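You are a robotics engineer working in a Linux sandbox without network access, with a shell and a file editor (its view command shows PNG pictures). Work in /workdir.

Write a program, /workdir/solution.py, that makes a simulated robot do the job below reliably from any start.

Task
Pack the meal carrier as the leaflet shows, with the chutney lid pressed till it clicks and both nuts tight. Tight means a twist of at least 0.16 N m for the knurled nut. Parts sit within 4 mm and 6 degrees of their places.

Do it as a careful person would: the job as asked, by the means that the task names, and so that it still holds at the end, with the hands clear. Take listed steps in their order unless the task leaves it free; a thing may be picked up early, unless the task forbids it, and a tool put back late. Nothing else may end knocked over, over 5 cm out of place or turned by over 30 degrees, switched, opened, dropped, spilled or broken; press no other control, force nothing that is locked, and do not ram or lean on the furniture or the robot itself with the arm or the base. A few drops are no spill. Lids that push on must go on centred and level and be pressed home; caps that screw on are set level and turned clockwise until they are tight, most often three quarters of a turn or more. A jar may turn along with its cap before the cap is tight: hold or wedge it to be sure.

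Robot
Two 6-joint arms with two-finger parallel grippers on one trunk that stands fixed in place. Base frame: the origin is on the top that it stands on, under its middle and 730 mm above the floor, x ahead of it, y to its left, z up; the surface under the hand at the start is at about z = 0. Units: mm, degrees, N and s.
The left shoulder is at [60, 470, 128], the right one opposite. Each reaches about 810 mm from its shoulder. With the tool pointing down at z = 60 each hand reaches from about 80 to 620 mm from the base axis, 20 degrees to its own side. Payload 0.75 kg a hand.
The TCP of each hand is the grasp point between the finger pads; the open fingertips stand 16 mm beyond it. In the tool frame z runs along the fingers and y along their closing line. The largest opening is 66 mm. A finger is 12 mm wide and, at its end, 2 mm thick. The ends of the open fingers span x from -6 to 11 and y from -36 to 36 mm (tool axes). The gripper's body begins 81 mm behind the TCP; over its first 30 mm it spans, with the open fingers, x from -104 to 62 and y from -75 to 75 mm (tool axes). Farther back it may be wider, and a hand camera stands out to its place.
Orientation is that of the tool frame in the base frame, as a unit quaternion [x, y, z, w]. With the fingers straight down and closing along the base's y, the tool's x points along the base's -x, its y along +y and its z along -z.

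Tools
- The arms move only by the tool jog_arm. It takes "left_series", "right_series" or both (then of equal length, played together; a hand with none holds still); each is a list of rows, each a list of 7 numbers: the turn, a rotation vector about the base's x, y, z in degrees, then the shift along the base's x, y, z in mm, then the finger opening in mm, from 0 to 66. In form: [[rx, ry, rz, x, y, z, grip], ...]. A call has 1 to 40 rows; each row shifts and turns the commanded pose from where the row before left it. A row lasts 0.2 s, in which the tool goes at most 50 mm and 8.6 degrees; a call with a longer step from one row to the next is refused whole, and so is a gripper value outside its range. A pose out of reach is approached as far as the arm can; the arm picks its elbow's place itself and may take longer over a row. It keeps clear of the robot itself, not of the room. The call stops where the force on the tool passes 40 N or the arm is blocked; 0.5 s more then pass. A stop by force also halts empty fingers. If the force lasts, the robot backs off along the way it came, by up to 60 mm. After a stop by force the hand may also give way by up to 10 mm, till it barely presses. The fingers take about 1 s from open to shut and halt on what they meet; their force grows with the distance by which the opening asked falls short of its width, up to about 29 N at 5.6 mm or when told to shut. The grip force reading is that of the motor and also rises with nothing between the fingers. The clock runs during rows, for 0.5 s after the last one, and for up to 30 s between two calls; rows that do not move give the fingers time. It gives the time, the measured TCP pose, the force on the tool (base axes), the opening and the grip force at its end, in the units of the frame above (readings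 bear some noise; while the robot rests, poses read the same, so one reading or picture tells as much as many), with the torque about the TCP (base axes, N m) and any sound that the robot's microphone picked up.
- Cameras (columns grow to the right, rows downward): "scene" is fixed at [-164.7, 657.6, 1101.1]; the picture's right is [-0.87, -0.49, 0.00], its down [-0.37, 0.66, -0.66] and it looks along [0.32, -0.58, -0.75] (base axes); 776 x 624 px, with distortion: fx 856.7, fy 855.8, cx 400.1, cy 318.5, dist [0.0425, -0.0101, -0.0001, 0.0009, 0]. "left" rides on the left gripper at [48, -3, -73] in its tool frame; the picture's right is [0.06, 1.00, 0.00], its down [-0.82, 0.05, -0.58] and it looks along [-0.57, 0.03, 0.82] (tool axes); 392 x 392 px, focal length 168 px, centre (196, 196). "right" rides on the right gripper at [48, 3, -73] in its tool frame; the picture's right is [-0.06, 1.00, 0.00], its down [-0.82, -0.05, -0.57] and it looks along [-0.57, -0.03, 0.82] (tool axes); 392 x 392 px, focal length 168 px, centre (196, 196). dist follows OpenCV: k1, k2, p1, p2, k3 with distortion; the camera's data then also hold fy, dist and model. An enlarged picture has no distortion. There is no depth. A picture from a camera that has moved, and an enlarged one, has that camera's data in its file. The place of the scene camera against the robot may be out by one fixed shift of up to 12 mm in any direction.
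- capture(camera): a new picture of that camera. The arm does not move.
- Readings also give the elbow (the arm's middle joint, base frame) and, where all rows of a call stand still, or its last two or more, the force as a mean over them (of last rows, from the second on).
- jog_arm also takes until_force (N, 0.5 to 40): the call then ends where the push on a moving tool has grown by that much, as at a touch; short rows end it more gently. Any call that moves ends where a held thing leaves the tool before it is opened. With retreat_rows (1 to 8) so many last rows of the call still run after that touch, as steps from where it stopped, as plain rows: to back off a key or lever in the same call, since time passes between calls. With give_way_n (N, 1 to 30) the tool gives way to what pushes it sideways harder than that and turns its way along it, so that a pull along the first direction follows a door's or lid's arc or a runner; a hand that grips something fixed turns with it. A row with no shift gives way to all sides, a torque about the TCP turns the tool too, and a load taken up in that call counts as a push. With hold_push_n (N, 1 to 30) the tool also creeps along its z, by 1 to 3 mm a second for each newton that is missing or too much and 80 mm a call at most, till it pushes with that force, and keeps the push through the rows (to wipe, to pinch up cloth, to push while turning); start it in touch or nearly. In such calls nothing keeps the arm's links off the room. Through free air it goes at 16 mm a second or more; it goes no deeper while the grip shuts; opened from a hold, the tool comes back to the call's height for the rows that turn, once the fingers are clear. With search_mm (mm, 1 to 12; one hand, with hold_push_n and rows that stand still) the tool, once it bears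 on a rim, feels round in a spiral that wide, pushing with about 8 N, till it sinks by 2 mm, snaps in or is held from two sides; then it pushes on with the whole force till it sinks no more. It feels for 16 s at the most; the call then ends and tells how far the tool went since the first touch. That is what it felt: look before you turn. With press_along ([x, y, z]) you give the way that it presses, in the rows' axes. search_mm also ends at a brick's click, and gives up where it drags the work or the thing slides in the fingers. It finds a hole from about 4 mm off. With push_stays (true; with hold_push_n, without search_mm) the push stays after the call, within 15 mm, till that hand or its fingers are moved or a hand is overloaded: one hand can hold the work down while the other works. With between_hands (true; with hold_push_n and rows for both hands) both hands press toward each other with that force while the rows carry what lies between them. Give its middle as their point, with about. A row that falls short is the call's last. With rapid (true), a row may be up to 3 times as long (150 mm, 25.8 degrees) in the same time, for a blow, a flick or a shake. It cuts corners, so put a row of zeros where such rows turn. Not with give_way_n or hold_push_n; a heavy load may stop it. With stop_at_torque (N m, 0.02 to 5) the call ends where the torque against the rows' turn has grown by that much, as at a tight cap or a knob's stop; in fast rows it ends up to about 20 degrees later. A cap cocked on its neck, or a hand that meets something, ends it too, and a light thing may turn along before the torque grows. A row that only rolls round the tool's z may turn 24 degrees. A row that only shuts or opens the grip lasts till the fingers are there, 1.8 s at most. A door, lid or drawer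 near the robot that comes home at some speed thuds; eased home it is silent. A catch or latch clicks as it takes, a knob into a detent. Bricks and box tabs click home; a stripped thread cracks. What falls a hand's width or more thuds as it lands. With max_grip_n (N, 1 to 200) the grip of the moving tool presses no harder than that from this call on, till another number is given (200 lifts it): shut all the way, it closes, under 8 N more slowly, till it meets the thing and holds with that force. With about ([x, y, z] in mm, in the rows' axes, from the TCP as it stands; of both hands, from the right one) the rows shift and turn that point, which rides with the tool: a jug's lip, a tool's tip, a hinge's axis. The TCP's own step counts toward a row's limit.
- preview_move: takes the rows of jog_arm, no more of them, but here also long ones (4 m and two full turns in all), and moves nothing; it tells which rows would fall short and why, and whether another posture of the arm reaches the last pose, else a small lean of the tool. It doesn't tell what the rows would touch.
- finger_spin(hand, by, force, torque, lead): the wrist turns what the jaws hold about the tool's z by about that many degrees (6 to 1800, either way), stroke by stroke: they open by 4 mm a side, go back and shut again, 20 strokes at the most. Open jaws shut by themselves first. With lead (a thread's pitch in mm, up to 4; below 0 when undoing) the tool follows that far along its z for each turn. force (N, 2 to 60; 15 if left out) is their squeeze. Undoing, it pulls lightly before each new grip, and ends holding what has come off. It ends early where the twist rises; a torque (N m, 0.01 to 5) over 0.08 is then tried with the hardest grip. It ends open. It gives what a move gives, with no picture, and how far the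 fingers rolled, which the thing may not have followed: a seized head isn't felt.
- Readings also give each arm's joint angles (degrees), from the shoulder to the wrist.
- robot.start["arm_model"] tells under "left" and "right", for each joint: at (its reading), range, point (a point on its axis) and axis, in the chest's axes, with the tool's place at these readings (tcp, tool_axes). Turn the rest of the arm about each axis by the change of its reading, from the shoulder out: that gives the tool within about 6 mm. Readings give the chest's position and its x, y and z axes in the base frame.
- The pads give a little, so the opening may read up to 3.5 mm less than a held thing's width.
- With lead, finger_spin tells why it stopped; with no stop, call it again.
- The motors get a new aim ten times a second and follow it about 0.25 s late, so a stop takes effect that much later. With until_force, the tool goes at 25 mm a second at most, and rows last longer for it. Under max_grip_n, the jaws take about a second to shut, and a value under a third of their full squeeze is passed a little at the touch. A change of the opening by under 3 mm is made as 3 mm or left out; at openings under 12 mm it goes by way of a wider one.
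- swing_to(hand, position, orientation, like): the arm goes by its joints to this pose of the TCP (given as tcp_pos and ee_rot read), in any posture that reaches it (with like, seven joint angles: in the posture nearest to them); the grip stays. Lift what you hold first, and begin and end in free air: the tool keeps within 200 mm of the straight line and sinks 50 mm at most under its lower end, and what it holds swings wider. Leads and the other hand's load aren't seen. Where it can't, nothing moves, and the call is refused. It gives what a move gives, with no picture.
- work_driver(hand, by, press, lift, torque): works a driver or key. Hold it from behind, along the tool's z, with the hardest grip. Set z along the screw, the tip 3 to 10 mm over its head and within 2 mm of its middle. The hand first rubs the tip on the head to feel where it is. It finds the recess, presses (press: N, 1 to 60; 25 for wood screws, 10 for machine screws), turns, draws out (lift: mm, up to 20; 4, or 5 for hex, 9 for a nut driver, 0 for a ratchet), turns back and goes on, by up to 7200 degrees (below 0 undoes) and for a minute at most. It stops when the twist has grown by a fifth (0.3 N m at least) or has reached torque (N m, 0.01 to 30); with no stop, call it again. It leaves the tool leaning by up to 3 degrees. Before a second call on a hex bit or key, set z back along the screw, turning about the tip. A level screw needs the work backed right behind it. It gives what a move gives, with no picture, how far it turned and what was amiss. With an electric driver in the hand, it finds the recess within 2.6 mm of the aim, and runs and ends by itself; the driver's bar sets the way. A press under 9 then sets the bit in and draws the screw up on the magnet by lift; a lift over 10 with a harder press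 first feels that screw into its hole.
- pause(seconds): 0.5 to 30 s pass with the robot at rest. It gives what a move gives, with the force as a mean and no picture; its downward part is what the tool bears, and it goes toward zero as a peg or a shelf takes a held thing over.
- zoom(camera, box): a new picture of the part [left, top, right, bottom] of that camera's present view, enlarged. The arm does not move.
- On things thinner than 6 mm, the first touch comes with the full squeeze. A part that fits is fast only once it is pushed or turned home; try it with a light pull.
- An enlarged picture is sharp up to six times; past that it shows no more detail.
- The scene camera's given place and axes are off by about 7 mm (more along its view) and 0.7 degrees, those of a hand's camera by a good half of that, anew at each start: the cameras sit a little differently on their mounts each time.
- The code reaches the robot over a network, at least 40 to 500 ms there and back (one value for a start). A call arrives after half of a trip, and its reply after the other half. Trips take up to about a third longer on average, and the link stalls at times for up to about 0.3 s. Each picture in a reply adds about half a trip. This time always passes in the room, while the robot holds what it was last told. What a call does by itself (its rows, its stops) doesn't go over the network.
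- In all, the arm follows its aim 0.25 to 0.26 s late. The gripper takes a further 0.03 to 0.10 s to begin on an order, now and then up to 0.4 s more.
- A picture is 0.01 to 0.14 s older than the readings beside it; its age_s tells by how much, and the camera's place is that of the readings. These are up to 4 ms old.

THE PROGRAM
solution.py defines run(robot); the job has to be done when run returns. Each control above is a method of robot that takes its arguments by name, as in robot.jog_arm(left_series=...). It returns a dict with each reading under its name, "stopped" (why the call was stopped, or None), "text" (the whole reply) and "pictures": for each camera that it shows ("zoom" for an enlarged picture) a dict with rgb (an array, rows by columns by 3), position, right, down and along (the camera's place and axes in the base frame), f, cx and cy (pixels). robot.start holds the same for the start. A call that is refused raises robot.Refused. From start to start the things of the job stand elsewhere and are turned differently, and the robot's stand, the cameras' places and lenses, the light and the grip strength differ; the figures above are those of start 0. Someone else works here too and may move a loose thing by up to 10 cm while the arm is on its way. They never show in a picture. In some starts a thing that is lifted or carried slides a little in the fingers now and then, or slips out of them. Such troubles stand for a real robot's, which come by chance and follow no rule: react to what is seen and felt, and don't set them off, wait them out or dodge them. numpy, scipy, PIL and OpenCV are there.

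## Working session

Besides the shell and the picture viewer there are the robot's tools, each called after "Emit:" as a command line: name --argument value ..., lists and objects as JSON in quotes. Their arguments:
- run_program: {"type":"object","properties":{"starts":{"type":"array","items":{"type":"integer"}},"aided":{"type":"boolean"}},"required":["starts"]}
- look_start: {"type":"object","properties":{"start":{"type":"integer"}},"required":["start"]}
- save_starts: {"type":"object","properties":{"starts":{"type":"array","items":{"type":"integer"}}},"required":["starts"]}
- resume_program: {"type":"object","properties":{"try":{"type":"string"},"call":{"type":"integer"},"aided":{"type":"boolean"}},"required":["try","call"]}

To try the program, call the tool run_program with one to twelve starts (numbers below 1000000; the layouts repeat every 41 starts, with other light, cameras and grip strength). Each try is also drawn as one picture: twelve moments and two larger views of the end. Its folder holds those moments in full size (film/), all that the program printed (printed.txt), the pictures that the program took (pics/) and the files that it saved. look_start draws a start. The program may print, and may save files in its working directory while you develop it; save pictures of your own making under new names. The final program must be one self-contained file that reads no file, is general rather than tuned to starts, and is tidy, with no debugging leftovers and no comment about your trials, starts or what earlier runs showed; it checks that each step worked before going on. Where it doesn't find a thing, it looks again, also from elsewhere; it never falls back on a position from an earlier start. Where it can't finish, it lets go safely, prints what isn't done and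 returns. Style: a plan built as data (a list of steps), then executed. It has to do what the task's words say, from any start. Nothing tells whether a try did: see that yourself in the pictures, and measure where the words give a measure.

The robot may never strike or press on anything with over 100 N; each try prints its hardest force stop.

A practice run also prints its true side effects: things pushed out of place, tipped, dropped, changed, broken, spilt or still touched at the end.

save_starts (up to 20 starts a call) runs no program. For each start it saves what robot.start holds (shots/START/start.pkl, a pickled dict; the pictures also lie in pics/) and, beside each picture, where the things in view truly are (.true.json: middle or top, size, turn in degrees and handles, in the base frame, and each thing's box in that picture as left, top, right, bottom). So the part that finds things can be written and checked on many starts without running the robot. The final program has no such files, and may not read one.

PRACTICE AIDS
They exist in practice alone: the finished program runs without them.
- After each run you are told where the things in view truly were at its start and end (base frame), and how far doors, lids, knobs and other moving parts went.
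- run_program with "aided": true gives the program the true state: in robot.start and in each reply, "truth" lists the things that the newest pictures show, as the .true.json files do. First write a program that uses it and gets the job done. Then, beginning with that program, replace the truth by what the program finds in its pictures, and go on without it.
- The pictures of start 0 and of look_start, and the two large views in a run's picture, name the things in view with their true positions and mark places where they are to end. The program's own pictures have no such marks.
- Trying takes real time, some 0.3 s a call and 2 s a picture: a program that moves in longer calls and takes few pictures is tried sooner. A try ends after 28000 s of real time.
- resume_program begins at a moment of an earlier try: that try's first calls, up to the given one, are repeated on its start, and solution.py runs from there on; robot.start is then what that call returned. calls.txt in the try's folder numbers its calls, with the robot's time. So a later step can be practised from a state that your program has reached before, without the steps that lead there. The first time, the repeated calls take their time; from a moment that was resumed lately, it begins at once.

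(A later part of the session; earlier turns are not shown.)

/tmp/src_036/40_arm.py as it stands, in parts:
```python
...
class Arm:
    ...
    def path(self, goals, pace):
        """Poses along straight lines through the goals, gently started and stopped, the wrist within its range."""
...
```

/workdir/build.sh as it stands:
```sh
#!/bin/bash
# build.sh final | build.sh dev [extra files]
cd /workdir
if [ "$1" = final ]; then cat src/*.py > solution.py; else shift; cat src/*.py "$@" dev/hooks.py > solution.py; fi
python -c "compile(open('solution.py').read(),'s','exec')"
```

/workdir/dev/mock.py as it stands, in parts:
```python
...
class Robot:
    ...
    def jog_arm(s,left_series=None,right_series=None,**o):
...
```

Emit:
run_program --starts '[30,31,32,33,34,35,36,37,38,39]'

```text
start 30: the program ran to its end; ended at 1151 s after 613 calls; force stops 0; side effects: none; picture: runs/038_start30/film.png
truly, at the start (base frame, mm): meal carrier frame middle [348.0, -51.0, 84.0], turned -99.0 degrees; rice meal tin middle [266.0, 237.0, 25.0], turned -91.0 degrees; lentil meal tin middle [246.0, -355.0, 25.0], turned -89.0 degrees; date meal tin middle [416.0, 234.0, 25.0], turned -91.0 degrees; chutney pot middle [334.0, 101.0, 17.0], turned -91.0 degrees; meal carrier lid middle [380.0, -351.0, 12.0], turned -89.0 degrees; carrying handle middle [473.0, -334.0, 28.0], turned -89.0 degrees; carrier spoon middle [439.0, 94.0, 67.0], turned -91.0 degrees; chutney lid middle [234.0, 102.0, 12.0], turned -91.0 degrees; knurled nut middle [246.0, -220.0, 12.0], turned -89.0 degrees; knurled nut middle [346.0, -217.0, 12.0], turned -89.0 degrees; meal tin tray middle [340.0, 200.0, 17.0], turned -91.0 degrees; carrier parts tray middle [339.0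, -317.0, 6.0], turned -89.0 degrees; meal carrier leaflet middle [613.0, -80.0, 133.0], turned -91.0 degrees
truly, at the end (base frame, mm): meal carrier frame middle [223.0, -37.0, 84.0], turned -178.0 degrees; rice meal tin middle [223.0, -50.0, 26.0], turned 2.0 degrees; lentil meal tin middle [223.0, -50.0, 68.0], turned -178.0 degrees; date meal tin middle [223.0, -50.0, 110.0], turned 2.0 degrees; meal carrier lid middle [224.0, -51.0, 139.0], turned 2.0 degrees; carrying handle middle [224.0, -50.0, 171.0], turned -178.0 degrees; carrier spoon middle [221.0, 22.0, 68.0], turned -177.0 degrees; knurled nut middle [296.0, -48.0, 160.0], turned -122.0 degrees; knurled nut middle [152.0, -53.0, 160.0], turned -140.0 degrees; meal tin tray middle [340.0, 200.0, 17.0], turned -91.0 degrees; carrier parts tray middle [339.0, -317.0, 6.0], turned -89.0 degrees; meal carrier leaflet middle [613.0, -80.0, 133.0], turned -91.0 degrees
The meal carrier is packed.

start 31: the program ran to its end; ended at 1058 s after 594 calls; force stops 0; side effects: none; picture: runs/038_start31/film.png
truly, at the start (base frame, mm): meal carrier frame middle [374.0, -81.0, 84.0], turned -90.0 degrees; rice meal tin middle [245.0, 239.0, 25.0], turned -85.0 degrees; lentil meal tin middle [246.0, -375.0, 25.0], turned -90.0 degrees; date meal tin middle [394.0, 252.0, 25.0], turned -85.0 degrees; chutney pot middle [327.0, 110.0, 17.0], turned -85.0 degrees; meal carrier lid middle [380.0, -375.0, 12.0], turned -90.0 degrees; carrying handle middle [474.0, -360.0, 28.0], turned -90.0 degrees; chutney lid middle [227.0, 101.0, 12.0], turned -85.0 degrees; knurled nut middle [250.0, -240.0, 12.0], turned -90.0 degrees; knurled nut middle [350.0, -240.0, 12.0], turned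 -90.0 degrees; meal tin tray middle [323.0, 210.0, 17.0], turned -85.0 degrees; meal carrier leaflet middle [616.0, -51.0, 133.0], turned -90.0 degrees; carrier parts tray middle [340.0, -340.0, 6.0], turned -90.0 degrees
truly, at the end (base frame, mm): meal carrier frame middle [233.0, -33.0, 84.0], turned 180.0 degrees; rice meal tin middle [233.0, -46.0, 26.0], turned -1.0 degrees; lentil meal tin middle [231.0, -47.0, 68.0], turned 180.0 degrees; date meal tin middle [231.0, -47.0, 110.0], turned 0.0 degrees; meal carrier lid middle [233.0, -47.0, 139.0], turned 0.0 degrees; carrying handle middle [232.0, -47.0, 171.0], turned 180.0 degrees; carrier spoon middle [231.0, 26.0, 68.0], turned 179.0 degrees; knurled nut middle [305.0, -47.0, 160.0], turned -142.0 degrees; knurled nut middle [161.0, -47.0, 160.0], turned -141.0 degrees; meal tin tray middle [323.0, 210.0, 17.0], turned -85.0 degrees; carrier parts tray middle [340.0, -340.0, 6.0], turned -90.0 degrees; meal carrier leaflet middle [616.0, -51.0, 133.0], turned -90.0 degrees
The meal carrier is packed.

start 32: the program ran to its end; ended at 1135 s after 619 calls; force stops 0; side effects: none; picture: runs/038_start32/film.png
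truly, at the start (base frame, mm): meal carrier frame middle [351.0, -75.0, 84.0], turned -97.0 degrees; rice meal tin middle [266.0, 245.0, 25.0], turned -89.0 degrees; lentil meal tin middle [244.0, -357.0, 25.0], turned -91.0 degrees; date meal tin middle [416.0, 248.0, 25.0], turned -89.0 degrees; chutney pot middle [338.0, 111.0, 17.0], turned -89.0 degrees; meal carrier lid middle [378.0, -359.0, 12.0], turned -91.0 degrees; carrying handle middle [472.0, -345.0, 28.0], turned -91.0 degrees; carrier spoon middle [443.0, 108.0, 67.0], turned -89.0 degrees; chutney lid middle [238.0, 110.0, 12.0], turned -89.0 degrees; knurled nut middle [250.0, -222.0, 12.0], turned -91.0 degrees; knurled nut middle [350.0, -224.0, 12.0], turned -91.0 degrees; meal tin tray middle [341.0, 212.0, 17.0], turned -89.0 degrees; meal carrier leaflet middle [623.0, -41.0, 133.0], turned -92.0 degrees; carrier parts tray middle [338.0, -323.0, 6.0], turned -91.0 degrees
truly, at the end (base frame, mm): meal carrier frame middle [222.0, -36.0, 84.0], turned 179.0 degrees; rice meal tin middle [220.0, -49.0, 26.0], turned -1.0 degrees; lentil meal tin middle [222.0, -48.0, 68.0], turned 179.0 degrees; date meal tin middle [221.0, -49.0, 110.0], turned -1.0 degrees; meal carrier lid middle [222.0, -49.0, 139.0], turned -2.0 degrees; carrying handle middle [222.0, -49.0, 171.0], turned 178.0 degrees; carrier spoon middle [224.0, 23.0, 68.0], turned 177.0 degrees; knurled nut middle [294.0, -50.0, 160.0], turned -143.0 degrees; knurled nut middle [150.0, -48.0, 160.0], turned -145.0 degrees; meal tin tray middle [341.0, 212.0, 17.0], turned -89.0 degrees; carrier parts tray middle [338.0, -323.0, 6.0], turned -91.0 degrees
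The meal carrier is packed.

start 33: the program ran to its end; ended at 1062 s after 643 calls; force stops 0; side effects: none; picture: runs/038_start33/film.png
truly, at the start (base frame, mm): meal carrier frame middle [363.0, -20.0, 84.0], turned -76.0 degrees; rice meal tin middle [276.0, 303.0, 25.0], turned -93.0 degrees; lentil meal tin middle [246.0, -325.0, 25.0], turned -90.0 degrees; date meal tin middle [425.0, 296.0, 25.0], turned -93.0 degrees; chutney pot middle [339.0, 165.0, 17.0], turned -93.0 degrees; meal carrier lid middle [380.0, -325.0, 12.0], turned -90.0 degrees; carrying handle middle [474.0, -310.0, 28.0], turned -90.0 degrees; carrier spoon middle [444.0, 155.0, 67.0], turned -93.0 degrees; chutney lid middle [239.0, 170.0, 12.0], turned -93.0 degrees; knurled nut middle [250.0, -190.0, 12.0], turned -90.0 degrees; knurled nut middle [350.0, -190.0, 12.0], turned -90.0 degrees; carrier parts tray middle [340.0, -290.0, 6.0], turned -90.0 degrees; meal tin tray middle [349.0, 265.0, 17.0], turned -93.0 degrees; meal carrier leaflet middle [630.0, -3.0, 133.0], turned -89.0 degrees
truly, at the end (base frame, mm): meal carrier frame middle [233.0, -35.0, 84.0], turned 180.0 degrees; rice meal tin middle [232.0, -48.0, 26.0], turned 0.0 degrees; lentil meal tin middle [232.0, -50.0, 68.0], turned 180.0 degrees; date meal tin middle [232.0, -50.0, 110.0], turned 0.0 degrees; meal carrier lid middle [234.0, -48.0, 139.0], turned 0.0 degrees; carrying handle middle [232.0, -49.0, 171.0], turned 180.0 degrees; carrier spoon middle [233.0, 23.0, 68.0], turned -177.0 degrees; knurled nut middle [161.0, -49.0, 160.0], turned 128.0 degrees; knurled nut middle [305.0, -49.0, 160.0], turned -141.0 degrees; carrier parts tray middle [340.0,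 -290.0, 6.0], turned -90.0 degrees; meal tin tray middle [349.0, 265.0, 17.0], turned -93.0 degrees; meal carrier leaflet middle [630.0, -3.0, 133.0], turned -89.0 degrees
The meal carrier is packed.

start 34: the program ran to its end; ended at 1437 s after 662 calls; force stops 0; side effects: none; picture: runs/038_start34/film.png
truly, at the start (base frame, mm): meal carrier frame middle [373.0, -27.0, 84.0], turned -90.0 degrees; rice meal tin middle [248.0, 250.0, 25.0], turned -91.0 degrees; lentil meal tin middle [238.0, -352.0, 25.0], turned -95.0 degrees; date meal tin middle [398.0, 247.0, 25.0], turned -91.0 degrees; chutney pot middle [315.0, 114.0, 17.0], turned -91.0 degrees; meal carrier lid middle [372.0, -363.0, 12.0], turned -95.0 degrees; carrying handle middle [467.0, -356.0, 28.0], turned -95.0 degrees; carrier spoon middle [420.0, 107.0, 67.0], turned -91.0 degrees; chutney lid middle [215.0, 116.0, 12.0], turned -91.0 degrees; knurled nut middle [253.0, -218.0, 12.0], turned -95.0 degrees; knurled nut middle [353.0, -226.0, 12.0], turned -95.0 degrees; meal tin tray middle [322.0, 214.0, 17.0], turned -91.0 degrees; meal carrier leaflet middle [619.0, -40.0, 133.0], turned -92.0 degrees; carrier parts tray middle [335.0, -325.0, 6.0], turned -95.0 degrees
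truly, at the end (base frame, mm): meal carrier frame middle [218.0, -26.0, 84.0], turned -179.0 degrees; rice meal tin middle [217.0, -39.0, 26.0], turned 1.0 degrees; lentil meal tin middle [217.0, -40.0, 68.0], turned -179.0 degrees; date meal tin middle [217.0, -41.0, 110.0], turned 1.0 degrees; meal carrier lid middle [218.0, -40.0, 139.0], turned 0.0 degrees; carrying handle middle [218.0, -40.0, 171.0], turned -179.0 degrees; carrier spoon middle [217.0, 33.0, 68.0], turned 180.0 degrees; knurled nut middle [146.0, -41.0, 160.0], turned -171.0 degrees; knurled nut middle [290.0, -39.0, 160.0], turned -164.0 degrees; meal tin tray middle [322.0, 214.0, 17.0], turned -91.0 degrees; carrier parts tray middle [335.0, -325.0, 6.0], turned -95.0 degrees
set out frame: the right arm was stopped (stopped in row 10 (right hand): the held thing left the tool; the commanded pose is now the measured one)
The meal carrier is packed.

start 35: the program ran to its end; ended at 1085 s after 653 calls; force stops 0; side effects: none; picture: runs/038_start35/film.png
truly, at the start (base frame, mm): meal carrier frame middle [377.0, -69.0, 84.0], turned -79.0 degrees; rice meal tin middle [264.0, 239.0, 25.0], turned -92.0 degrees; lentil meal tin middle [246.0, -375.0, 25.0], turned -90.0 degrees; date meal tin middle [413.0, 234.0, 25.0], turned -92.0 degrees; chutney pot middle [329.0, 102.0, 17.0], turned -92.0 degrees; meal carrier lid middle [380.0, -375.0, 12.0], turned -90.0 degrees; carrying handle middle [474.0, -360.0, 28.0], turned -90.0 degrees; carrier spoon middle [433.0, 93.0, 67.0], turned -92.0 degrees; chutney lid middle [229.0, 105.0, 12.0], turned -92.0 degrees; knurled nut middle [250.0, -240.0, 12.0], turned -90.0 degrees; knurled nut middle [350.0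, -240.0, 12.0], turned -90.0 degrees; meal tin tray middle [337.0, 201.0, 17.0], turned -92.0 degrees; carrier parts tray middle [340.0, -340.0, 6.0], turned -90.0 degrees; meal carrier leaflet middle [629.0, -55.0, 133.0], turned -89.0 degrees
truly, at the end (base frame, mm): meal carrier frame middle [234.0, -51.0, 84.0], turned 178.0 degrees; rice meal tin middle [233.0, -64.0, 26.0], turned 177.0 degrees; lentil meal tin middle [233.0, -64.0, 68.0], turned 177.0 degrees; date meal tin middle [234.0, -65.0, 110.0], turned 178.0 degrees; meal carrier lid middle [234.0, -64.0, 139.0], turned -3.0 degrees; carrying handle middle [233.0, -65.0, 171.0], turned 178.0 degrees; carrier spoon middle [236.0, 8.0, 68.0], turned 179.0 degrees; knurled nut middle [305.0, -68.0, 160.0], turned -145.0 degrees; knurled nut middle [161.0, -61.0, 160.0], turned -143.0 degrees; meal tin tray middle [337.0, 201.0, 17.0], turned -92.0 degrees; carrier parts tray middle [340.0, -340.0, 6.0], turned -90.0 degrees
The meal carrier is packed.

start 36: the program ran to its end; ended at 1066 s after 632 calls; force stops 0; side effects: none; picture: runs/038_start36/film.png
truly, at the start (base frame, mm): meal carrier frame middle [367.0, 9.0, 84.0], turned -89.0 degrees; rice meal tin middle [263.0, 299.0, 25.0], turned -90.0 degrees; lentil meal tin middle [241.0, -318.0, 25.0], turned -94.0 degrees; date meal tin middle [413.0, 300.0, 25.0], turned -90.0 degrees; chutney pot middle [334.0, 165.0, 17.0], turned -90.0 degrees; meal carrier lid middle [375.0, -327.0, 12.0], turned -94.0 degrees; carrying handle middle [470.0, -319.0, 28.0], turned -94.0 degrees; carrier spoon middle [439.0, 161.0, 67.0], turned -90.0 degrees; chutney lid middle [234.0, 164.0, 12.0], turned -90.0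 degrees; knurled nut middle [254.0, -184.0, 12.0], turned -94.0 degrees; knurled nut middle [354.0, -191.0, 12.0], turned -94.0 degrees; carrier parts tray middle [337.0, -290.0, 6.0], turned -94.0 degrees; meal tin tray middle [338.0, 265.0, 17.0], turned -90.0 degrees; meal carrier leaflet middle [622.0, -17.0, 133.0], turned -88.0 degrees
truly, at the end (base frame, mm): meal carrier frame middle [231.0, -26.0, 84.0], turned 180.0 degrees; rice meal tin middle [231.0, -38.0, 26.0], turned 0.0 degrees; lentil meal tin middle [231.0, -39.0, 68.0], turned 180.0 degrees; date meal tin middle [230.0, -40.0, 110.0], turned 0.0 degrees; meal carrier lid middle [233.0, -39.0, 139.0], turned 0.0 degrees; carrying handle middle [231.0, -39.0, 171.0], turned 180.0 degrees; carrier spoon middle [231.0, 33.0, 68.0], turned 179.0 degrees; knurled nut middle [159.0, -39.0, 160.0], turned -115.0 degrees; knurled nut middle [303.0, -39.0, 160.0], turned -146.0 degrees; carrier parts tray middle [337.0, -290.0, 6.0], turned -94.0 degrees; meal tin tray middle [338.0, 265.0, 17.0], turned -90.0 degrees; meal carrier leaflet middle [622.0, -17.0, 133.0], turned -88.0 degrees
The meal carrier is packed.

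start 37: the program ran to its end; ended at 1092 s after 672 calls; force stops 0; side effects: none; picture: runs/038_start37/film.png
truly, at the start (base frame, mm): meal carrier frame middle [351.0, -11.0, 84.0], turned -97.0 degrees; rice meal tin middle [260.0, 294.0, 25.0], turned -91.0 degrees; lentil meal tin middle [245.0, -304.0, 25.0], turned -95.0 degrees; date meal tin middle [410.0, 291.0, 25.0], turned -91.0 degrees; chutney pot middle [327.0, 158.0, 17.0], turned -91.0 degrees; meal carrier lid middle [379.0, -316.0, 12.0], turned -95.0 degrees; carrying handle middle [474.0, -309.0, 28.0], turned -95.0 degrees; carrier spoon middle [432.0, 151.0, 67.0], turned -91.0 degrees; chutney lid middle [227.0, 160.0, 12.0], turned -91.0 degrees; knurled nut middle [261.0, -170.0, 12.0], turned -95.0 degrees; knurled nut middle [361.0, -179.0, 12.0], turned -95.0 degrees; carrier parts tray middle [342.0, -277.0, 6.0], turned -95.0 degrees; meal tin tray middle [334.0, 258.0, 17.0], turned -91.0 degrees; meal carrier leaflet middle [634.0, -17.0, 133.0], turned -90.0 degrees
truly, at the end (base frame, mm): meal carrier frame middle [229.0, -29.0, 84.0], turned 180.0 degrees; rice meal tin middle [229.0, -41.0, 26.0], turned 0.0 degrees; lentil meal tin middle [228.0, -42.0, 68.0], turned 180.0 degrees; date meal tin middle [229.0, -42.0, 110.0], turned 0.0 degrees; meal carrier lid middle [230.0, -42.0, 139.0], turned 0.0 degrees; carrying handle middle [229.0, -42.0, 171.0], turned 180.0 degrees; carrier spoon middle [229.0, 31.0, 68.0], turned 179.0 degrees; knurled nut middle [157.0, -42.0, 160.0], turned -30.0 degrees; knurled nut middle [301.0, -42.0, 160.0], turned -160.0 degrees; carrier parts tray middle [342.0, -277.0, 6.0], turned -95.0 degrees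; meal tin tray middle [334.0, 258.0, 17.0], turned -91.0 degrees
The meal carrier is packed.

start 38: the program ran to its end; ended at 1085 s after 650 calls; force stops 0; side effects: none; picture: runs/038_start38/film.png
truly, at the start (base frame, mm): meal carrier frame middle [362.0, -49.0, 84.0], turned -82.0 degrees; rice meal tin middle [220.0, 246.0, 25.0], turned -85.0 degrees; lentil meal tin middle [238.0, -373.0, 25.0], turned -90.0 degrees; date meal tin middle [369.0, 260.0, 25.0], turned -85.0 degrees; chutney pot middle [301.0, 118.0, 17.0], turned -85.0 degrees; meal carrier lid middle [372.0, -373.0, 12.0], turned -90.0 degrees; carrying handle middle [466.0, -357.0, 28.0], turned -90.0 degrees; carrier spoon middle [406.0, 123.0, 67.0], turned -85.0 degrees; chutney lid middle [202.0, 109.0, 12.0], turned -85.0 degrees; knurled nut middle [242.0, -238.0, 12.0], turned -90.0 degrees; knurled nut middle [342.0, -238.0, 12.0], turned -90.0 degrees; carrier parts tray middle [332.0, -338.0, 6.0], turned -90.0 degrees; meal tin tray middle [297.0, 218.0, 17.0], turned -85.0 degrees
truly, at the end (base frame, mm): meal carrier frame middle [216.0, -18.0, 84.0], turned -179.0 degrees; rice meal tin middle [216.0, -29.0, 26.0], turned -179.0 degrees; lentil meal tin middle [216.0, -31.0, 68.0], turned -179.0 degrees; date meal tin middle [216.0, -31.0, 110.0], turned 1.0 degrees; meal carrier lid middle [217.0, -31.0, 139.0], turned 1.0 degrees; carrying handle middle [216.0, -30.0, 171.0], turned -179.0 degrees; carrier spoon middle [215.0, 41.0, 68.0], turned 179.0 degrees; knurled nut middle [288.0, -30.0, 160.0], turned 160.0 degrees; knurled nut middle [144.0, -32.0, 160.0], turned -142.0 degrees; meal tin tray middle [297.0, 218.0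, 17.0], turned -85.0 degrees; carrier parts tray middle [332.0, -338.0, 6.0], turned -90.0 degrees
put on rice tin: the left arm was stopped (stopped in row 6 (left hand): the held thing left the tool; the commanded pose is now the measured one)
The meal carrier is packed.

start 39: the program ran to its end; ended at 1304 s after 701 calls; force stops 0; side effects: none; picture: runs/038_start39/film.png
truly, at the start (base frame, mm): meal carrier frame middle [336.0, -86.0, 84.0], turned -91.0 degrees; rice meal tin middle [258.0, 240.0, 25.0], turned -93.0 degrees; lentil meal tin middle [242.0, -372.0, 25.0], turned -88.0 degrees; date meal tin middle [408.0, 232.0, 25.0], turned -93.0 degrees; chutney pot middle [321.0, 101.0, 17.0], turned -93.0 degrees; meal carrier lid middle [376.0, -368.0, 12.0], turned -88.0 degrees; carrying handle middle [469.0, -351.0, 28.0], turned -88.0 degrees; carrier spoon middle [426.0, 91.0, 67.0], turned -93.0 degrees; chutney lid middle [221.0, 106.0, 12.0], turned -93.0 degrees; knurled nut middle [242.0, -237.0, 12.0], turned -88.0 degrees; knurled nut middle [342.0, -234.0, 12.0], turned -88.0 degrees; carrier parts tray middle [335.0, -334.0, 6.0], turned -88.0 degrees; meal tin tray middle [331.0, 201.0, 17.0], turned -93.0 degrees; meal carrier leaflet middle [623.0, -74.0, 133.0], turned -88.0 degrees
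truly, at the end (base frame, mm): meal carrier frame middle [218.0, -26.0, 84.0], turned 179.0 degrees; rice meal tin middle [217.0, -38.0, 26.0], turned -1.0 degrees; lentil meal tin middle [218.0, -39.0, 68.0], turned 179.0 degrees; date meal tin middle [217.0, -39.0, 110.0], turned -1.0 degrees; meal carrier lid middle [219.0, -39.0, 139.0], turned -1.0 degrees; carrying handle middle [218.0, -39.0, 171.0], turned 179.0 degrees; carrier spoon middle [220.0, 34.0, 68.0], turned -178.0 degrees; knurled nut middle [290.0, -41.0, 160.0], turned -133.0 degrees; knurled nut middle [146.0, -38.0, 160.0], turned -130.0 degrees; meal tin tray middle [331.0, 201.0, 17.0], turned -93.0 degrees; carrier parts tray middle [335.0, -334.0, 6.0], turned -88.0 degrees
put on date tin: the left arm was stopped (stopped in row 5 (left hand): the held thing left the tool; the commanded pose is now the measured one)
The meal carrier is packed.
```

```bash
cd /workdir && ls runs/038_start37 runs/038_start37/pics | head -20; tail -5 runs/038_start37/calls.txt | cut -c1-300; grep -n "hold_push\|snap" runs/038_start37/calls.txt | cut -c1-200 | head
```

```text
runs/038_start37:
calls.txt
film
film.png
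pics
printed.txt
solution.py

runs/038_start37/pics:
000_left.json
000_left.png
000_right.json
000_right.png
000_scene.json
000_scene.png
002_left.json
002_left.png
005_left.json
005_left.png
008_left.json
668 1082.9 s jog_arm
669 1084.7 s jog_arm
670 1091.9 s jog_arm
671 1092.0 s zoom
672 1092.0 s zoom
```

View /workdir/runs/038_start37/film.png

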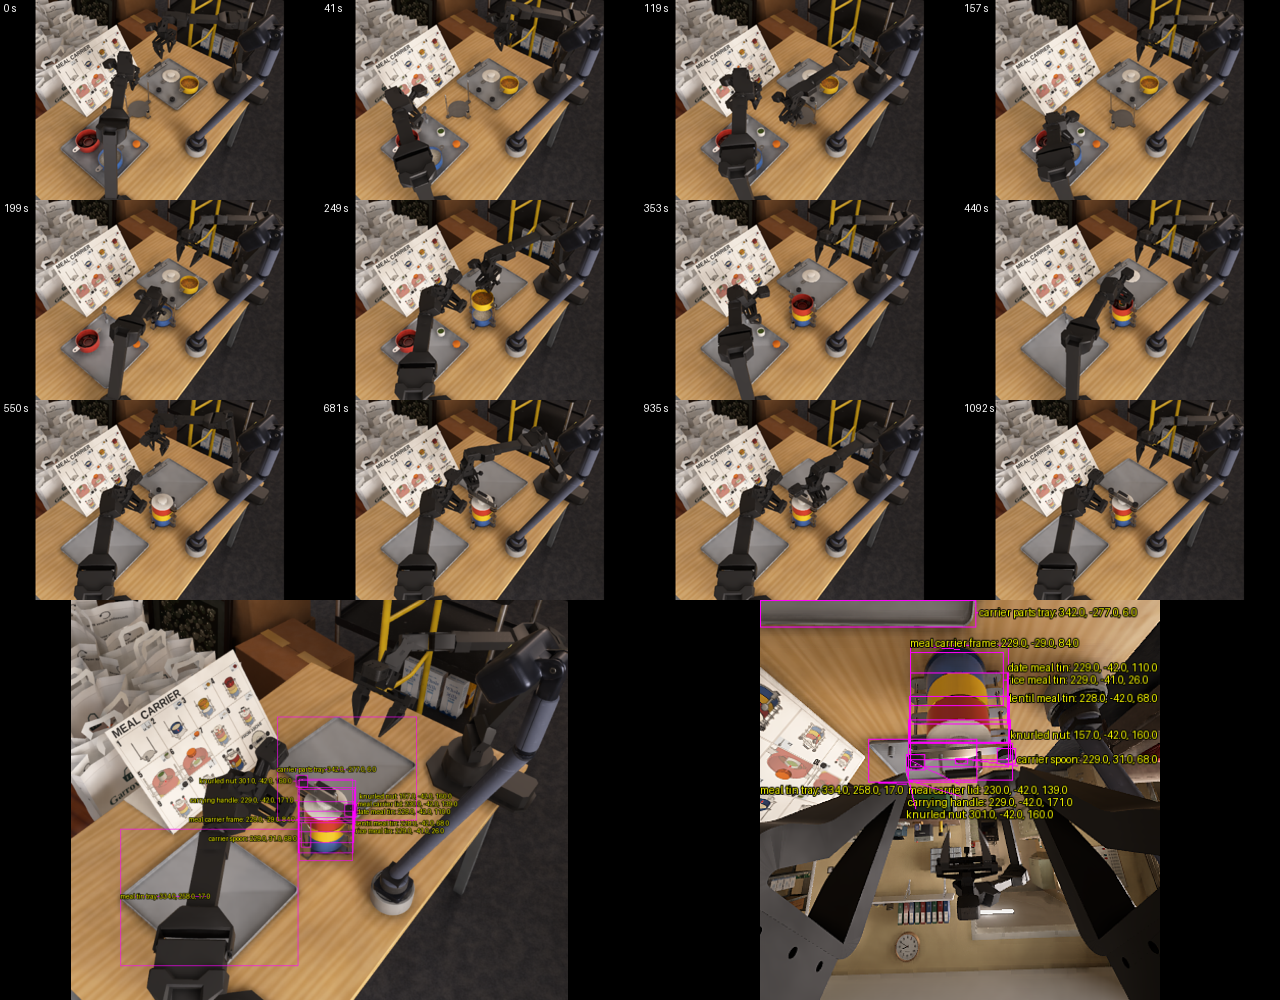

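```bash
cd /workdir && python - <<'E'
import glob,re
for d in sorted(glob.glob('runs/03[457]_start*')):
    L=open(d+'/log.txt').read()
    parts=re.split(r'=== STEP (\d+)',L)
    steps={}
    for i in range(1,len(parts),2): steps[int(parts[i])]=steps.get(int(parts[i]),'')+parts[i+1]
    out=[]
    for put,scr in ((11,12),(13,14)):
        if scr not in steps: continue
        a=re.findall(r'truth \[([^\]]*)\] tilt \S+ yaw (\S+)',steps[put]);b=re.findall(r'truth \[([^\]]*)\] tilt \S+ yaw (\S+)',steps[scr])
        t=[float(x) for x in re.findall(r'^torque (\S+)',steps[scr],re.M)]
        if a and b: 
            y0,y1=float(a[-1][1]),float(b[-1][1]);out.append('%6.0f ->%6.0f d=%4.0f z0=%s T=%.2f'%(y0,y1,(y1-y0)%360,a[-1][0].split()[-1],max(t)))
    print(d[5:],' | '.join(out))
E
```

```text
034_start104     30 ->    37 d=   7 z0=159. T=0.28 |     29 ->   -25 d= 306 z0=159. T=0.29
034_start108     31 ->    35 d=   4 z0=159. T=0.29 |     30 ->    37 d=   7 z0=159. T=0.29
034_start109     58 ->    68 d=  10 z0=159. T=0.31 |     59 ->    66 d=   7 z0=159. T=0.30
034_start110     30 ->    37 d=   7 z0=159. T=0.29 |      6 ->    13 d=   7 z0=159. T=0.29
034_start111     30 ->    38 d=   8 z0=159. T=0.28 |     30 ->    37 d=   7 z0=159. T=0.28
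034_start123     29 ->   -23 d= 308 z0=159. T=0.29 |     31 ->    38 d=   7 z0=159. T=0.27
034_start124     24 ->    18 d= 354 z0=159. T=0.28 |     15 ->    22 d=   7 z0=159. T=0.29
034_start125     28 ->    35 d=   7 z0=159. T=0.27 |     29 ->    32 d=   3 z0=159. T=0.30
034_start126     29 ->    38 d=   9 z0=159. T=0.30 |     29 ->    36 d=   7 z0=159. T=0.31
034_start127     19 ->    11 d= 352 z0=159. T=0.27 |     17 ->    22 d=   5 z0=159. T=0.35
035_start128     30 ->    39 d=   9 z0=159. T=0.28 |     32 ->    40 d=   8 z0=159. T=0.28
035_start129     30 ->    39 d=   9 z0=159. T=0.28 |     30 ->   -17 d= 313 z0=159. T=0.28
035_start130     31 ->    39 d=   8 z0=159. T=0.26 |     29 ->    33 d=   4 z0=159. T=0.28
035_start131     41 ->    45 d=   4 z0=159. T=0.29 |     41 ->    52 d=  11 z0=159. T=0.28
035_start132     24 ->    31 d=   7 z0=159. T=0.27 |    -67 ->   -61 d=   6 z0=159. T=0.29
035_start133     29 ->    37 d=   8 z0=159. T=0.29 |     29 ->    39 d=  10 z0=159. T=0.28
035_start134     43 ->    53 d=  10 z0=159. T=0.27 |     45 ->    52 d=   7 z0=159. T=0.30
035_start135     24 ->   -11 d= 325 z0=159. T=0.29 |     24 ->    26 d=   2 z0=159. T=0.29
035_start136     25 ->    34 d=   9 z0=159. T=0.28 |     27 ->    32 d=   5 z0=159. T=0.29
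035_start137     29 ->   -20 d= 311 z0=159. T=0.28 |    119 ->   127 d=   8 z0=159. T=0.30
035_start138 
035_start139     30 ->   -23 d= 307 z0=159. T=0.30 |     30 ->    38 d=   8 z0=159. T=0.31
037_start140     29 ->   -25 d= 306 z0=159. T=0.30 |     28 ->    34 d=   6 z0=159. T=0.32
037_start141     33 ->    40 d=   7 z0=159. T=0.31 |     33 ->    39 d=   6 z0=159. T=0.29
037_start142     35 ->    41 d=   6 z0=159. T=0.30 |     34 ->    40 d=   6 z0=159. T=0.30
037_start143     24 ->    31 d=   7 z0=159. T=0.31 |     15 ->     8 d= 353 z0=159. T=0.30
037_start144     31 ->    40 d=   9 z0=159. T=0.26 |     30 ->    39 d=   9 z0=159. T=0.29
037_start145     30 ->    37 d=   7 z0=159. T=0.29 |     32 ->    40 d=   8 z0=159. T=0.30
037_start146     28 ->   -22 d= 310 z0=159. T=0.30 |     28 ->    34 d=   6 z0=159. T=0.30
037_start147     30 ->    19 d= 349 z0=159. T=0.30 |     30 ->   -20 d= 310 z0=159. T=0.28
037_start148     39 ->    44 d=   5 z0=159. T=0.30 |     41 ->    48 d=   7 z0=159. T=0.28
037_start149     42 ->    47 d=   5 z0=159. T=0.28 |     31 ->    43 d=  12 z0=159. T=0.27
037_start150     29 ->    19 d= 350 z0=159. T=0.30 |     59 ->    66 d=   7 z0=159. T=0.31
037_start151     30 ->    36 d=   6 z0=159. T=0.31 |     30 ->    42 d=  12 z0=159. T=0.27
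```

```bash
cd /workdir && cat dev/hooks.py | head -150
```

```text
# ======== development hooks (not part of the final program)
import pickle, time, traceback, base64
import ctypes,resource
cv2.setNumThreads(1);_T0=time.time()
    for _n in ('scipy_openblas_set_num_threads','scipy_openblas_set_num_threads64_'):
        try: getattr(ctypes.CDLL(_l),_n)(1)
        except Exception: pass
np.set_printoptions(precision=1,suppress=True,linewidth=220)
_LOG=open('log.txt','w');_REC=[];_SPY=[None]
KIND={'meal carrier frame':'frame','rice meal tin':'rice tin','lentil meal tin':'lentil tin','date meal tin':'date tin','meal carrier lid':'carrier lid','carrying handle':'handle','chutney pot':'chutney pot','chutney lid':'chutney lid','knurled nut':'nut','carrier spoon':'spoon'}
def log(*a): print(*a,file=_LOG,flush=True)
def d6(d): return 'rot %s mm %s'%(np.degrees(d[:3]).round(1),d[3:].round(1))
def p6(T): return '%s tilt %s yaw %.1f'%(T[:3,3].round(1),np.degrees(T[:2,2]).round(1),yaw_of(T))
class Spy:
    def __init__(s,r,n=0): s._r=r;s.start=r.start;s.Refused=r.Refused;s.n=n;s.pics=0;s.truth=r.start.get('truth')
    def __getattr__(s,name):
        f=getattr(s._r,name)
        def call(**k):
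            try: r=f(**k)
            except s.Refused as e: log(' REFUSED',name,e);raise
            s.n+=1
            if r.get('truth') is not None and r.get('pictures'): s.truth=r['truth']
            extra=[l for l in r['text'].split('\n') if l and not l.startswith(('left_','right_','chest','clock','left joints allow','right joints allow'))]
            if name in('zoom','capture'):
                s.pics+=1;log(' #%d %s'%(s.n,name),*k.values(),[l for l in extra if 'heard' in l] or '')
            else:
                h='left' if 'left_series' in k or k.get('hand')=='left' else 'right'
                o={a:b for a,b in k.items() if 'series' not in a}
                if h+'_tcp_pos' in r: log(' #%d t=%.0f %s %s'%(s.n,r['clock'],name[:3],h[0]),len(k.get(h+'_series',[])),o or '',r[h+'_tcp_pos'],'F',r[h+'_force'],'w',r[h+'_gripper_width'],r[h+'_grasp_force'],'STOP '+r['stopped'] if r['stopped'] else '',extra or '',r[h+'_ft_torque'] if o else '')
            return r
        return call
def _wrap(cls,name):
    def deco(fn):
        old=getattr(cls,name);setattr(cls,name,lambda self,*a,**k: fn(old,self,*a,**k))
    return deco
@_wrap(Arm,'picture')
def _(old,self,*a,**k):
    p=dict(old(self,*a,**k));p['n']=self.robot.n;p['truth']=self.robot.truth;return p
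_find_mount=find_mount
def find_mount(*a):
    m=_find_mount(*a);log('mount',m[:3,3]);return m
@_wrap(Arm,'view')
def _(old,self,p,angles):
    v=old(self,p,angles);v.n=p['n'];v.side=self.side;v.truth=p['truth'];v.tool=v.pose@inv(self.mount);v.width=self.width;v.first=v.pose
    v.rec=dict(n=v.n,side=v.side,png=cv2.imencode('.png',v.rgb)[1],f=v.focal,cx=v.centre[0],cy=v.centre[1],pose=v.pose,first=v.pose,angles=v.angles,truth=v.truth,tool=v.tool,width=v.width,clear=np.packbits(v.clear),fit=[])
    _REC.append(v.rec)
    if len(_REC)>5: pickle.dump(_REC.pop(0),_VF);_VF.flush()
    return v
_VF=open('views.pkl','wb')
_FITS=[]
@_wrap(Fit,'refine')
def _(old,self,*a,**k):
    old(self,*a,**k);return self
@_wrap(Fit,'place')
def _(old,self,*a,**k):
    old(self,*a,**k)
    for v in self.views:
        if hasattr(v,'rec'): v.rec.update(fit=[(p.name,p.kind,p.pose,0,0) for p in self.screens if isinstance(p,Part)],pose=v.pose)
_fitted=fitted
def fitted(*a,**k):
    f=_fitted(*a,**k);_FITS[:]=[_q(f)];return f
def _q(f): return ' '.join('%s:%s=%.2f/%d'%(k[0].side[0],k[1].name.replace(' ','')[:9],q,f.count[k]) for k,q in f.support.items())
@_wrap(Packer,'locate')
def _(old,self,arm,part,*a):
    b=part.pose;r=old(self,arm,part,*a);log('locate',part.name if part.kind not in FALLS else part.kind,r,_FITS[-1],d6(difference(part.pose,b)),'at',p6(part.pose));return r
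_measure=measure
def measure(a,b,stack,part,*r):
    f=_measure(a,b,stack,part,*r);log('watch',part.name,p6(part.pose),'|',_q(f))
    T={t.kind:t for t in true_parts(b.truth)}
    if 'frame' in T:
        for t in true_parts(b.truth):
            if t.kind==part.kind and norm((inv(T['frame'].pose)@t.pose)[:2,3]-part.pose[:2,3])<60: log('      truth',(inv(T['frame'].pose)@t.pose)[:3,3].round(1),'tilt',t.tilt,'yaw',wrap(yaw_of(t.pose)-yaw_of(T['frame'].pose)))
    return f
@_wrap(Packer,'watch')
def _(old,self,arm,part,*a,**k):
    c={s:x.carrier for s,x in self.arms.items()};h=arm.hold;f=old(self,arm,part,*a,**k)
    log('     ',*['%s %s'%(s[0],d6(difference(x.carrier@shift(z=100),c[s]@shift(z=100)))) for s,x in self.arms.items()],'slip '+d6(difference(arm.pose@arm.hold,arm.pose@h)) if arm.held else '')
    return f
@_wrap(Packer,'recover')
def _(old,self,*a,**k):
    log('RECOVER')
    try: return old(self,*a,**k)
    except Exception as e: log('TROUBLE in recover',repr(e));raise
_detect=detect
def detect(views,part,others,sign,*a):
    t=time.process_time();r=_detect(views,part,others,sign,*a)
    c=[x for v in views for x in true_parts(v.truth) if x.kind==part.kind]
    b=min(c,key=lambda x:norm(x.pose[:3,3]-part.pose[:3,3])) if r and c else None
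    log('detect',part.kind,len(views),r,'%.1fs'%(time.process_time()-t),p6(part.pose) if r else '','err %s %.0f'%((part.pose-b.pose)[:2,3].round(),wrap(yaw_of(part.pose)-yaw_of(b.pose),180)) if b else '');return r
_evidence=evidence
def evidence(views,guess,place,others):
    q=_evidence(views,guess,place,others);log('evidence',guess.kind,'%.0f'%q,p6(guess.pose) if q else '',[(t['centre'],t['tilt'],t['yaw']) for t in views[0].truth or [] if KIND.get(t['name'])==guess.upright_kind]);return q
@_wrap(Packer,'choose_grip')
def _(old,self,arm,part,seats,grips):
    try: g=old(self,arm,part,seats,grips)
    except Cramped: log('CRAMPED',part.kind);raise
    log('grip',part.kind,p6(part.pose@g),'crowding %.2f effort %.2f'%(crowding(part.pose@g,HANDLING[part.kind].gap,self.obstacles(arm,part)),arm.effort(part.pose@g)));return g
@_wrap(Arm,'torque')
def _(old,self):
    t=old(self);log('torque %.3f'%t,'yaw %.1f'%yaw_of(self.pose),'w',self.width);return t
@_wrap(Arm,'reach')
def _(old,self,goal,pace,within,spot=(0,0,0)):
    n=self.robot.n;old(self,goal,pace,within,spot);log('reach',self.robot.n-n,'calls within',round(within,2),'miss',self.miss(goal,spot).round(1),'lean %.1f'%np.degrees(norm(difference(goal,self.pose)[:2])))
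def dump():
    for e in _REC: pickle.dump(e,_VF)
    _VF.close()
def true_parts(truth):
    out=[]
    for t in truth or []:
        if t['name'] not in KIND: continue
        T=upright([*t['centre'][:2],t['foot_top_z'][0]],t['yaw'])
        if 'frame' in t['name']: T=T@shift(y=13.6)
        out.append(Part(KIND[t['name']],T));out[-1].tilt=t.get('tilt')
    return out
_STATES={}
def _save(pk,i):
    P=lambda d:{n:dict(p.__dict__,shapes=None) for n,p in d.items()}
    st=dict(i=i,n=pk.robot.n,arms={s:{k:v for k,v in a.__dict__.items() if k not in('robot','reply','held')} for s,a in pk.arms.items()},loose={s:P(d) for s,d in pk.loose.items()},packed=P(pk.packed),held={s:a.held and a.held.name for s,a in pk.arms.items()},
        rest={k:v for k,v in pk.__dict__.items() if k not in('robot','arms','loose','packed','held','stand')},stand=pk.stand and pk.stand.pose)
    _STATES[i]=st;pickle.dump(_STATES,open('states.pkl','wb'))
def _restore(st,robot):
    def P(d):
        out={}
        for n,e in d.items(): out[n]=Part(n);out[n].__dict__.update({k:v for k,v in e.items() if k!='shapes'});out[n].become(out[n].kind)
        return out
    pk=Packer.__new__(Packer);pk.robot=robot;pk.arms={};pk.__dict__.update(st['rest']);pk.stand=None if st.get('stand') is None else Part('spoon stand',st['stand'])
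    for s,d in st['arms'].items(): a=pk.arms[s]=Arm.__new__(Arm);a.command=Rotation.from_matrix(DOWN[:3,:3]);a.__dict__.update(d);a.robot=robot
    pk.loose={s:P(d) for s,d in st['loose'].items()};pk.packed=P(st['packed'])
    for s,a in pk.arms.items(): a.held=pk.loose[s].get(st['held'][s]);a.reply=robot.start
    return pk
_PLAN=list(PLAN)
for _name in {s.action.replace(' ','_') for s in PLAN}:
    @_wrap(Packer,_name)
    def _(old,self,arm,step,*a,**k):
        i=_PLAN.index(step)
        if i not in _STATES: _save(self,i)
        log('=== STEP',i,step.action,step.part,'from call',self.robot.n,'cpu %.0f wall %.0f rss %d'%(time.process_time(),time.time()-_T0,resource.getrusage(0).ru_maxrss/1024))
        try: return old(self,arm,step,*a,**k)
        except Exception as e: log('TROUBLE',repr(e));raise
_run=run
def run(robot):
    global Packer
    st=min(pickle.loads(base64.b64decode(RESUME)),key=lambda s:abs(s['clock']-robot.start['clock'])+1000*min(norm(np.radians(robot.start[h+'_joint angles'])[Arm.JOINTS]-s['arms'][h]['angles']) for h in('left','right'))) if 'RESUME' in globals() else None
    spy=_SPY[0]=Spy(robot,st['n'] if st else 0);t=time.process_time()
    if st:
        pk=_restore(st,spy);Packer.__new__=lambda cls,*a:pk;Packer.__init__=lambda *a:None;PLAN[:]=_PLAN[st['i']:st['until']+1];log('resumed',st['i'],st['n'],st['clock'],robot.start['clock'])
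        if st['recover']:
            a=pk.arms[PLAN[0].side];a.take(robot.start);a.slack=np.zeros(6);a.opening=0 if a.width<1 else a.width;a.command=Rotation.from_quat(robot.start[a.side+'_ee_rot']);name=PLAN[0].action.replace(' ','_');real=getattr(Packer,name)
```

```bash
cd /workdir && sed -n '575,640p' runs/038_start37/calls.txt | awk '{printf "%s:%s:%s  ", $1,$2,substr($4,1,3)} END{print ""}'; ls runs/038_start37/pics | grep png | tr '\n' ' ' | cut -c1-3500
```

```text
575:939.2:jog  576:941.6:jog  577:943.8:jog  578:946.5:jog  579:948.8:jog  580:951.3:jog  581:953.5:jog  582:955.8:jog  583:958.0:jog  584:958.0:zoo  585:958.1:zoo  586:960.0:jog  587:961.2:jog  588:962.3:jog  589:964.9:jog  590:967.0:jog  591:969.6:jog  592:971.8:jog  593:974.3:jog  594:976.6:jog  595:979.1:jog  596:981.3:jog  597:981.4:zoo  598:981.5:zoo  599:983.6:jog  600:984.7:jog  601:985.9:jog  602:993.1:jog  603:995.7:jog  604:1001.9:jog  605:1004.0:jog  606:1005.8:jog  607:1007.0:jog  608:1007.1:zoo  609:1007.2:zoo  610:1009.5:jog  611:1010.7:jog  612:1011.7:jog  613:1012.6:jog  614:1013.6:jog  615:1014.5:jog  616:1015.5:jog  617:1016.4:jog  618:1017.4:jog  619:1018.3:jog  620:1019.3:jog  621:1020.2:jog  622:1021.2:jog  623:1022.2:jog  624:1023.1:jog  625:1024.1:jog  626:1025.0:jog  627:1026.0:jog  628:1027.0:jog  629:1027.9:jog  630:1029.2:jog  631:1030.9:jog  632:1036.1:jog  633:1036.2:zoo  634:1036.3:zoo  635:1041.0:jog  636:1041.0:zoo  637:1042.6:jog  638:1042.7:zoo  639:1044.9:jog  640:1046.4:jog  
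000_left.png 000_right.png 000_scene.png 002_left.png 005_left.png 008_left.png 012_left.png 015_right.png 017_right.png 020_right.png 024_right.png 028_zoom.png 034_right.png 038_right.png 051_zoom.png 052_zoom.png 055_zoom.png 057_zoom.png 059_zoom.png 064_zoom.png 065_zoom.png 075_zoom.png 076_zoom.png 079_zoom.png 080_zoom.png 082_zoom.png 083_zoom.png 086_zoom.png 087_left.png 091_zoom.png 092_left.png 095_zoom.png 096_left.png 100_zoom.png 101_left.png 106_zoom.png 107_zoom.png 109_zoom.png 112_zoom.png 115_zoom.png 119_zoom.png 120_zoom.png 127_zoom.png 128_zoom.png 131_zoom.png 132_zoom.png 134_zoom.png 135_zoom.png 139_zoom.png 140_zoom.png 144_zoom.png 145_right.png 150_zoom.png 151_right.png 156_zoom.png 157_right.png 162_zoom.png 163_zoom.png 165_zoom.png 168_zoom.png 170_zoom.png 175_zoom.png 176_zoom.png 179_zoom.png 180_zoom.png 185_zoom.png 186_zoom.png 188_zoom.png 189_zoom.png 192_zoom.png 193_zoom.png 195_zoom.png 196_left.png 204_zoom.png 205_left.png 209_zoom.png 210_zoom.png 213_zoom.png 215_zoom.png 218_zoom.png 223_zoom.png 224_zoom.png 234_zoom.png 235_left.png 241_zoom.png 242_left.png 244_zoom.png 245_left.png 249_zoom.png 250_left.png 254_zoom.png 255_zoom.png 257_zoom.png 259_zoom.png 262_zoom.png 267_zoom.png 268_zoom.png 274_zoom.png 275_left.png 277_zoom.png 278_left.png 280_zoom.png 281_zoom.png 287_zoom.png 288_zoom.png 290_zoom.png 291_left.png 295_zoom.png 296_left.png 300_zoom.png 301_zoom.png 304_zoom.png 305_zoom.png 312_zoom.png 313_zoom.png 316_zoom.png 319_zoom.png 322_zoom.png 326_zoom.png 327_zoom.png 334_zoom.png 335_zoom.png 337_zoom.png 338_zoom.png 343_zoom.png 344_zoom.png 349_zoom.png 350_right.png 352_zoom.png 353_right.png 357_zoom.png 358_zoom.png 361_zoom.png 364_zoom.png 367_zoom.png 371_zoom.png 372_zoom.png 379_zoom.png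 380_zoom.png 383_zoom.png 384_zoom.png 388_zoom.png 389_zoom.png 391_zoom.png 392_zoom.png 396_zoom.png 397_zoom.png 399_zoom.png 402_zoom.png 407_zoom.png 411_zoom.png 412_zoom.png 415_zoom.png 416_zoom.png 418_zoom.png 419_zoom.png 421_zoom.png 422_zoom.png 426_zoom.png 427_zoom.png 431_zoom.png 432_zoom.png 434_zoom.png 435_zoom.png 455_zoom.png 456_zoom.png 472_zoom.png 473_zoom.png 484_zoom.png 485_zoom.png 490_zoom.png 491_zoom.png 498_zoom.png 499_zoom.png 506_zoom.png 507_zoom.png 531_zoom.png 532_zoom.png 553_zoom.png 554_zoom.png 558_zoom.png 561_zoom.png 564_zoom.png 568_zoom.png 569_zoom.png 573_zoom.png 574_zoom.png 578_zoom.png 579_zoom.png 581_zoom.png 582_zoom.png 584_zoom.png 585_zoom.png 589_zoom.png 590_zoom.png 594_zoom.png 595_zoom.png 599_zoom.png 600_zoom.png 615_zoom.png 616_zoom.png 630_zoom.png 631_zoom.png 643_zoom.png 644_zoom.png 655_zoom.png 656_zoom.png 680_zoom.png 681_zoom.png 684_zoom.png 686_zoom.png 690_zoom.png 695_zoom.png 696_zoom.png 700_zoom.png 701_zoom.png 703_zoom.png 704_zoom.png 707_zoom.png 708_left.png 711_zoom.png 712_left.png 714_zoom.png 715_left.png 719_zoom.png 720_zoom.png 
```

```bash
cd /workdir && cat > /tmp/caps.py <<'E'
import glob,sys,cv2,numpy as np
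sys.path.insert(0,'/workdir')
tiles=[]
for d in sorted(glob.glob(sys.argv[1])):
    best=None
    for f in sorted(glob.glob(d+'/pics/*_zoom.png')):
        im=cv2.imread(f);h=cv2.cvtColor(im,cv2.COLOR_BGR2HSV)
        red=((h[...,0]<5)|(h[...,0]>172))&(h[...,1]>120)&(h[...,2]>50)
        org=(h[...,0]>=7)&(h[...,0]<=16)&(h[...,1]>185)&(h[...,2]>150)
        if red.sum()>2500 and org.sum()>350:
            ys,xs=np.nonzero(red);oy,ox=np.nonzero(org)
            if abs(np.median(ox)-xs.mean())<25 and abs(np.median(oy)-ys.mean())<45: best=(f,im,int(np.median(ox)),int(np.median(oy)))
    f,im,x,y=best;x=np.clip(x,100,292);y=np.clip(y,100,292)
    t=cv2.resize(im[y-100:y+100,x-100:x+100],(300,300),interpolation=cv2.INTER_CUBIC)
    cv2.putText(t,d[-7:]+' '+f[-12:-9],(4,16),0,.55,(255,0,255),2);tiles.append(t)
while len(tiles)%5: tiles.append(0*tiles[0])
cv2.imwrite('/tmp/caps.png',np.vstack([np.hstack(tiles[i:i+5]) for i in range(0,len(tiles),5)]))
E
python /tmp/caps.py 'runs/038_start*'
cat > solution.py <<'E'
def run(robot):
    print("gripping", robot.start["right_ft_torque"], robot.start["right_gripper_width"], robot.start["right_tcp_pos"])
    for _ in range(5):
        r = robot.jog_arm(right_series=[[0, 0, 0, 0, 0, 0, 0]] * 2)
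        print("gripping", r["right_ft_torque"], r["right_gripper_width"])
    for _ in range(4):
        r = robot.jog_arm(right_series=[[0, 0, 0, 0, 0, 0, 36]] * 3)
        print("open", r["right_ft_torque"], r["right_gripper_width"])
E
```

```text
(no output)
```

Emit:
resume_program --try "038_start37" --call 629 --aided true

```text
start 37: the program ran to its end; ended at 1038 s after 9 calls; force stops 0; side effects: none; picture: runs/039_start37/film.png
truly, at the start (base frame, mm): meal carrier frame middle [351.0, -11.0, 84.0], turned -97.0 degrees; rice meal tin middle [260.0, 294.0, 25.0], turned -91.0 degrees; lentil meal tin middle [245.0, -304.0, 25.0], turned -95.0 degrees; date meal tin middle [410.0, 291.0, 25.0], turned -91.0 degrees; chutney pot middle [327.0, 158.0, 17.0], turned -91.0 degrees; meal carrier lid middle [379.0, -316.0, 12.0], turned -95.0 degrees; carrying handle middle [474.0, -309.0, 28.0], turned -95.0 degrees; carrier spoon middle [432.0, 151.0, 67.0], turned -91.0 degrees; chutney lid middle [227.0, 160.0, 12.0], turned -91.0 degrees; knurled nut middle [261.0, -170.0, 12.0], turned -95.0 degrees; knurled nut middle [361.0, -179.0, 12.0], turned -95.0 degrees; carrier parts tray middle [342.0, -277.0, 6.0], turned -95.0 degrees; meal tin tray middle [334.0, 258.0, 17.0], turned -91.0 degrees; meal carrier leaflet middle [634.0, -17.0, 133.0], turned -90.0 degrees
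truly, at the end (base frame, mm): meal carrier frame middle [229.0, -29.0, 84.0], turned 180.0 degrees; rice meal tin middle [229.0, -41.0, 26.0], turned 0.0 degrees; lentil meal tin middle [228.0, -42.0, 68.0], turned 180.0 degrees; date meal tin middle [229.0, -42.0, 110.0], turned 0.0 degrees; chutney pot middle [229.0, -41.0, 106.0], turned -60.0 degrees; meal carrier lid middle [230.0, -42.0, 139.0], turned 0.0 degrees; carrying handle middle [229.0, -42.0, 171.0], turned 180.0 degrees; carrier spoon middle [432.0, 151.0, 67.0], turned -91.0 degrees; chutney lid middle [229.0, -41.0, 122.0], turned -60.0 degrees; knurled nut middle [157.0, -42.0, 160.0], turned -30.0 degrees; knurled nut middle [301.0, -42.0, 160.0], turned -160.0 degrees; meal tin tray middle [334.0, 258.0, 17.0], turned -91.0 degrees; carrier parts tray middle [342.0, -277.0, 6.0], turned -95.0 degrees
gripping [-0.12, -0.06, 0.22] 26.4 [161.1, -39.6, 172.5]
gripping [-0.13, -0.09, 0.21] 26.4
gripping [-0.14, -0.03, 0.22] 26.4
gripping [-0.14, -0.09, 0.24] 26.4
gripping [-0.16, -0.05, 0.25] 26.4
gripping [-0.14, -0.06, 0.22] 26.4
open [-0.01, -0.03, 0.0] 36.2
open [-0.02, -0.03, -0.02] 36.2
open [-0.02, -0.02, 0.02] 36.2
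open [-0.05, -0.03, 0.01] 36.2
```

```bash
cd /workdir && ./build.sh final && cmp solution.py runs/038_start37/solution.py && echo restored
```

```text
restored
```

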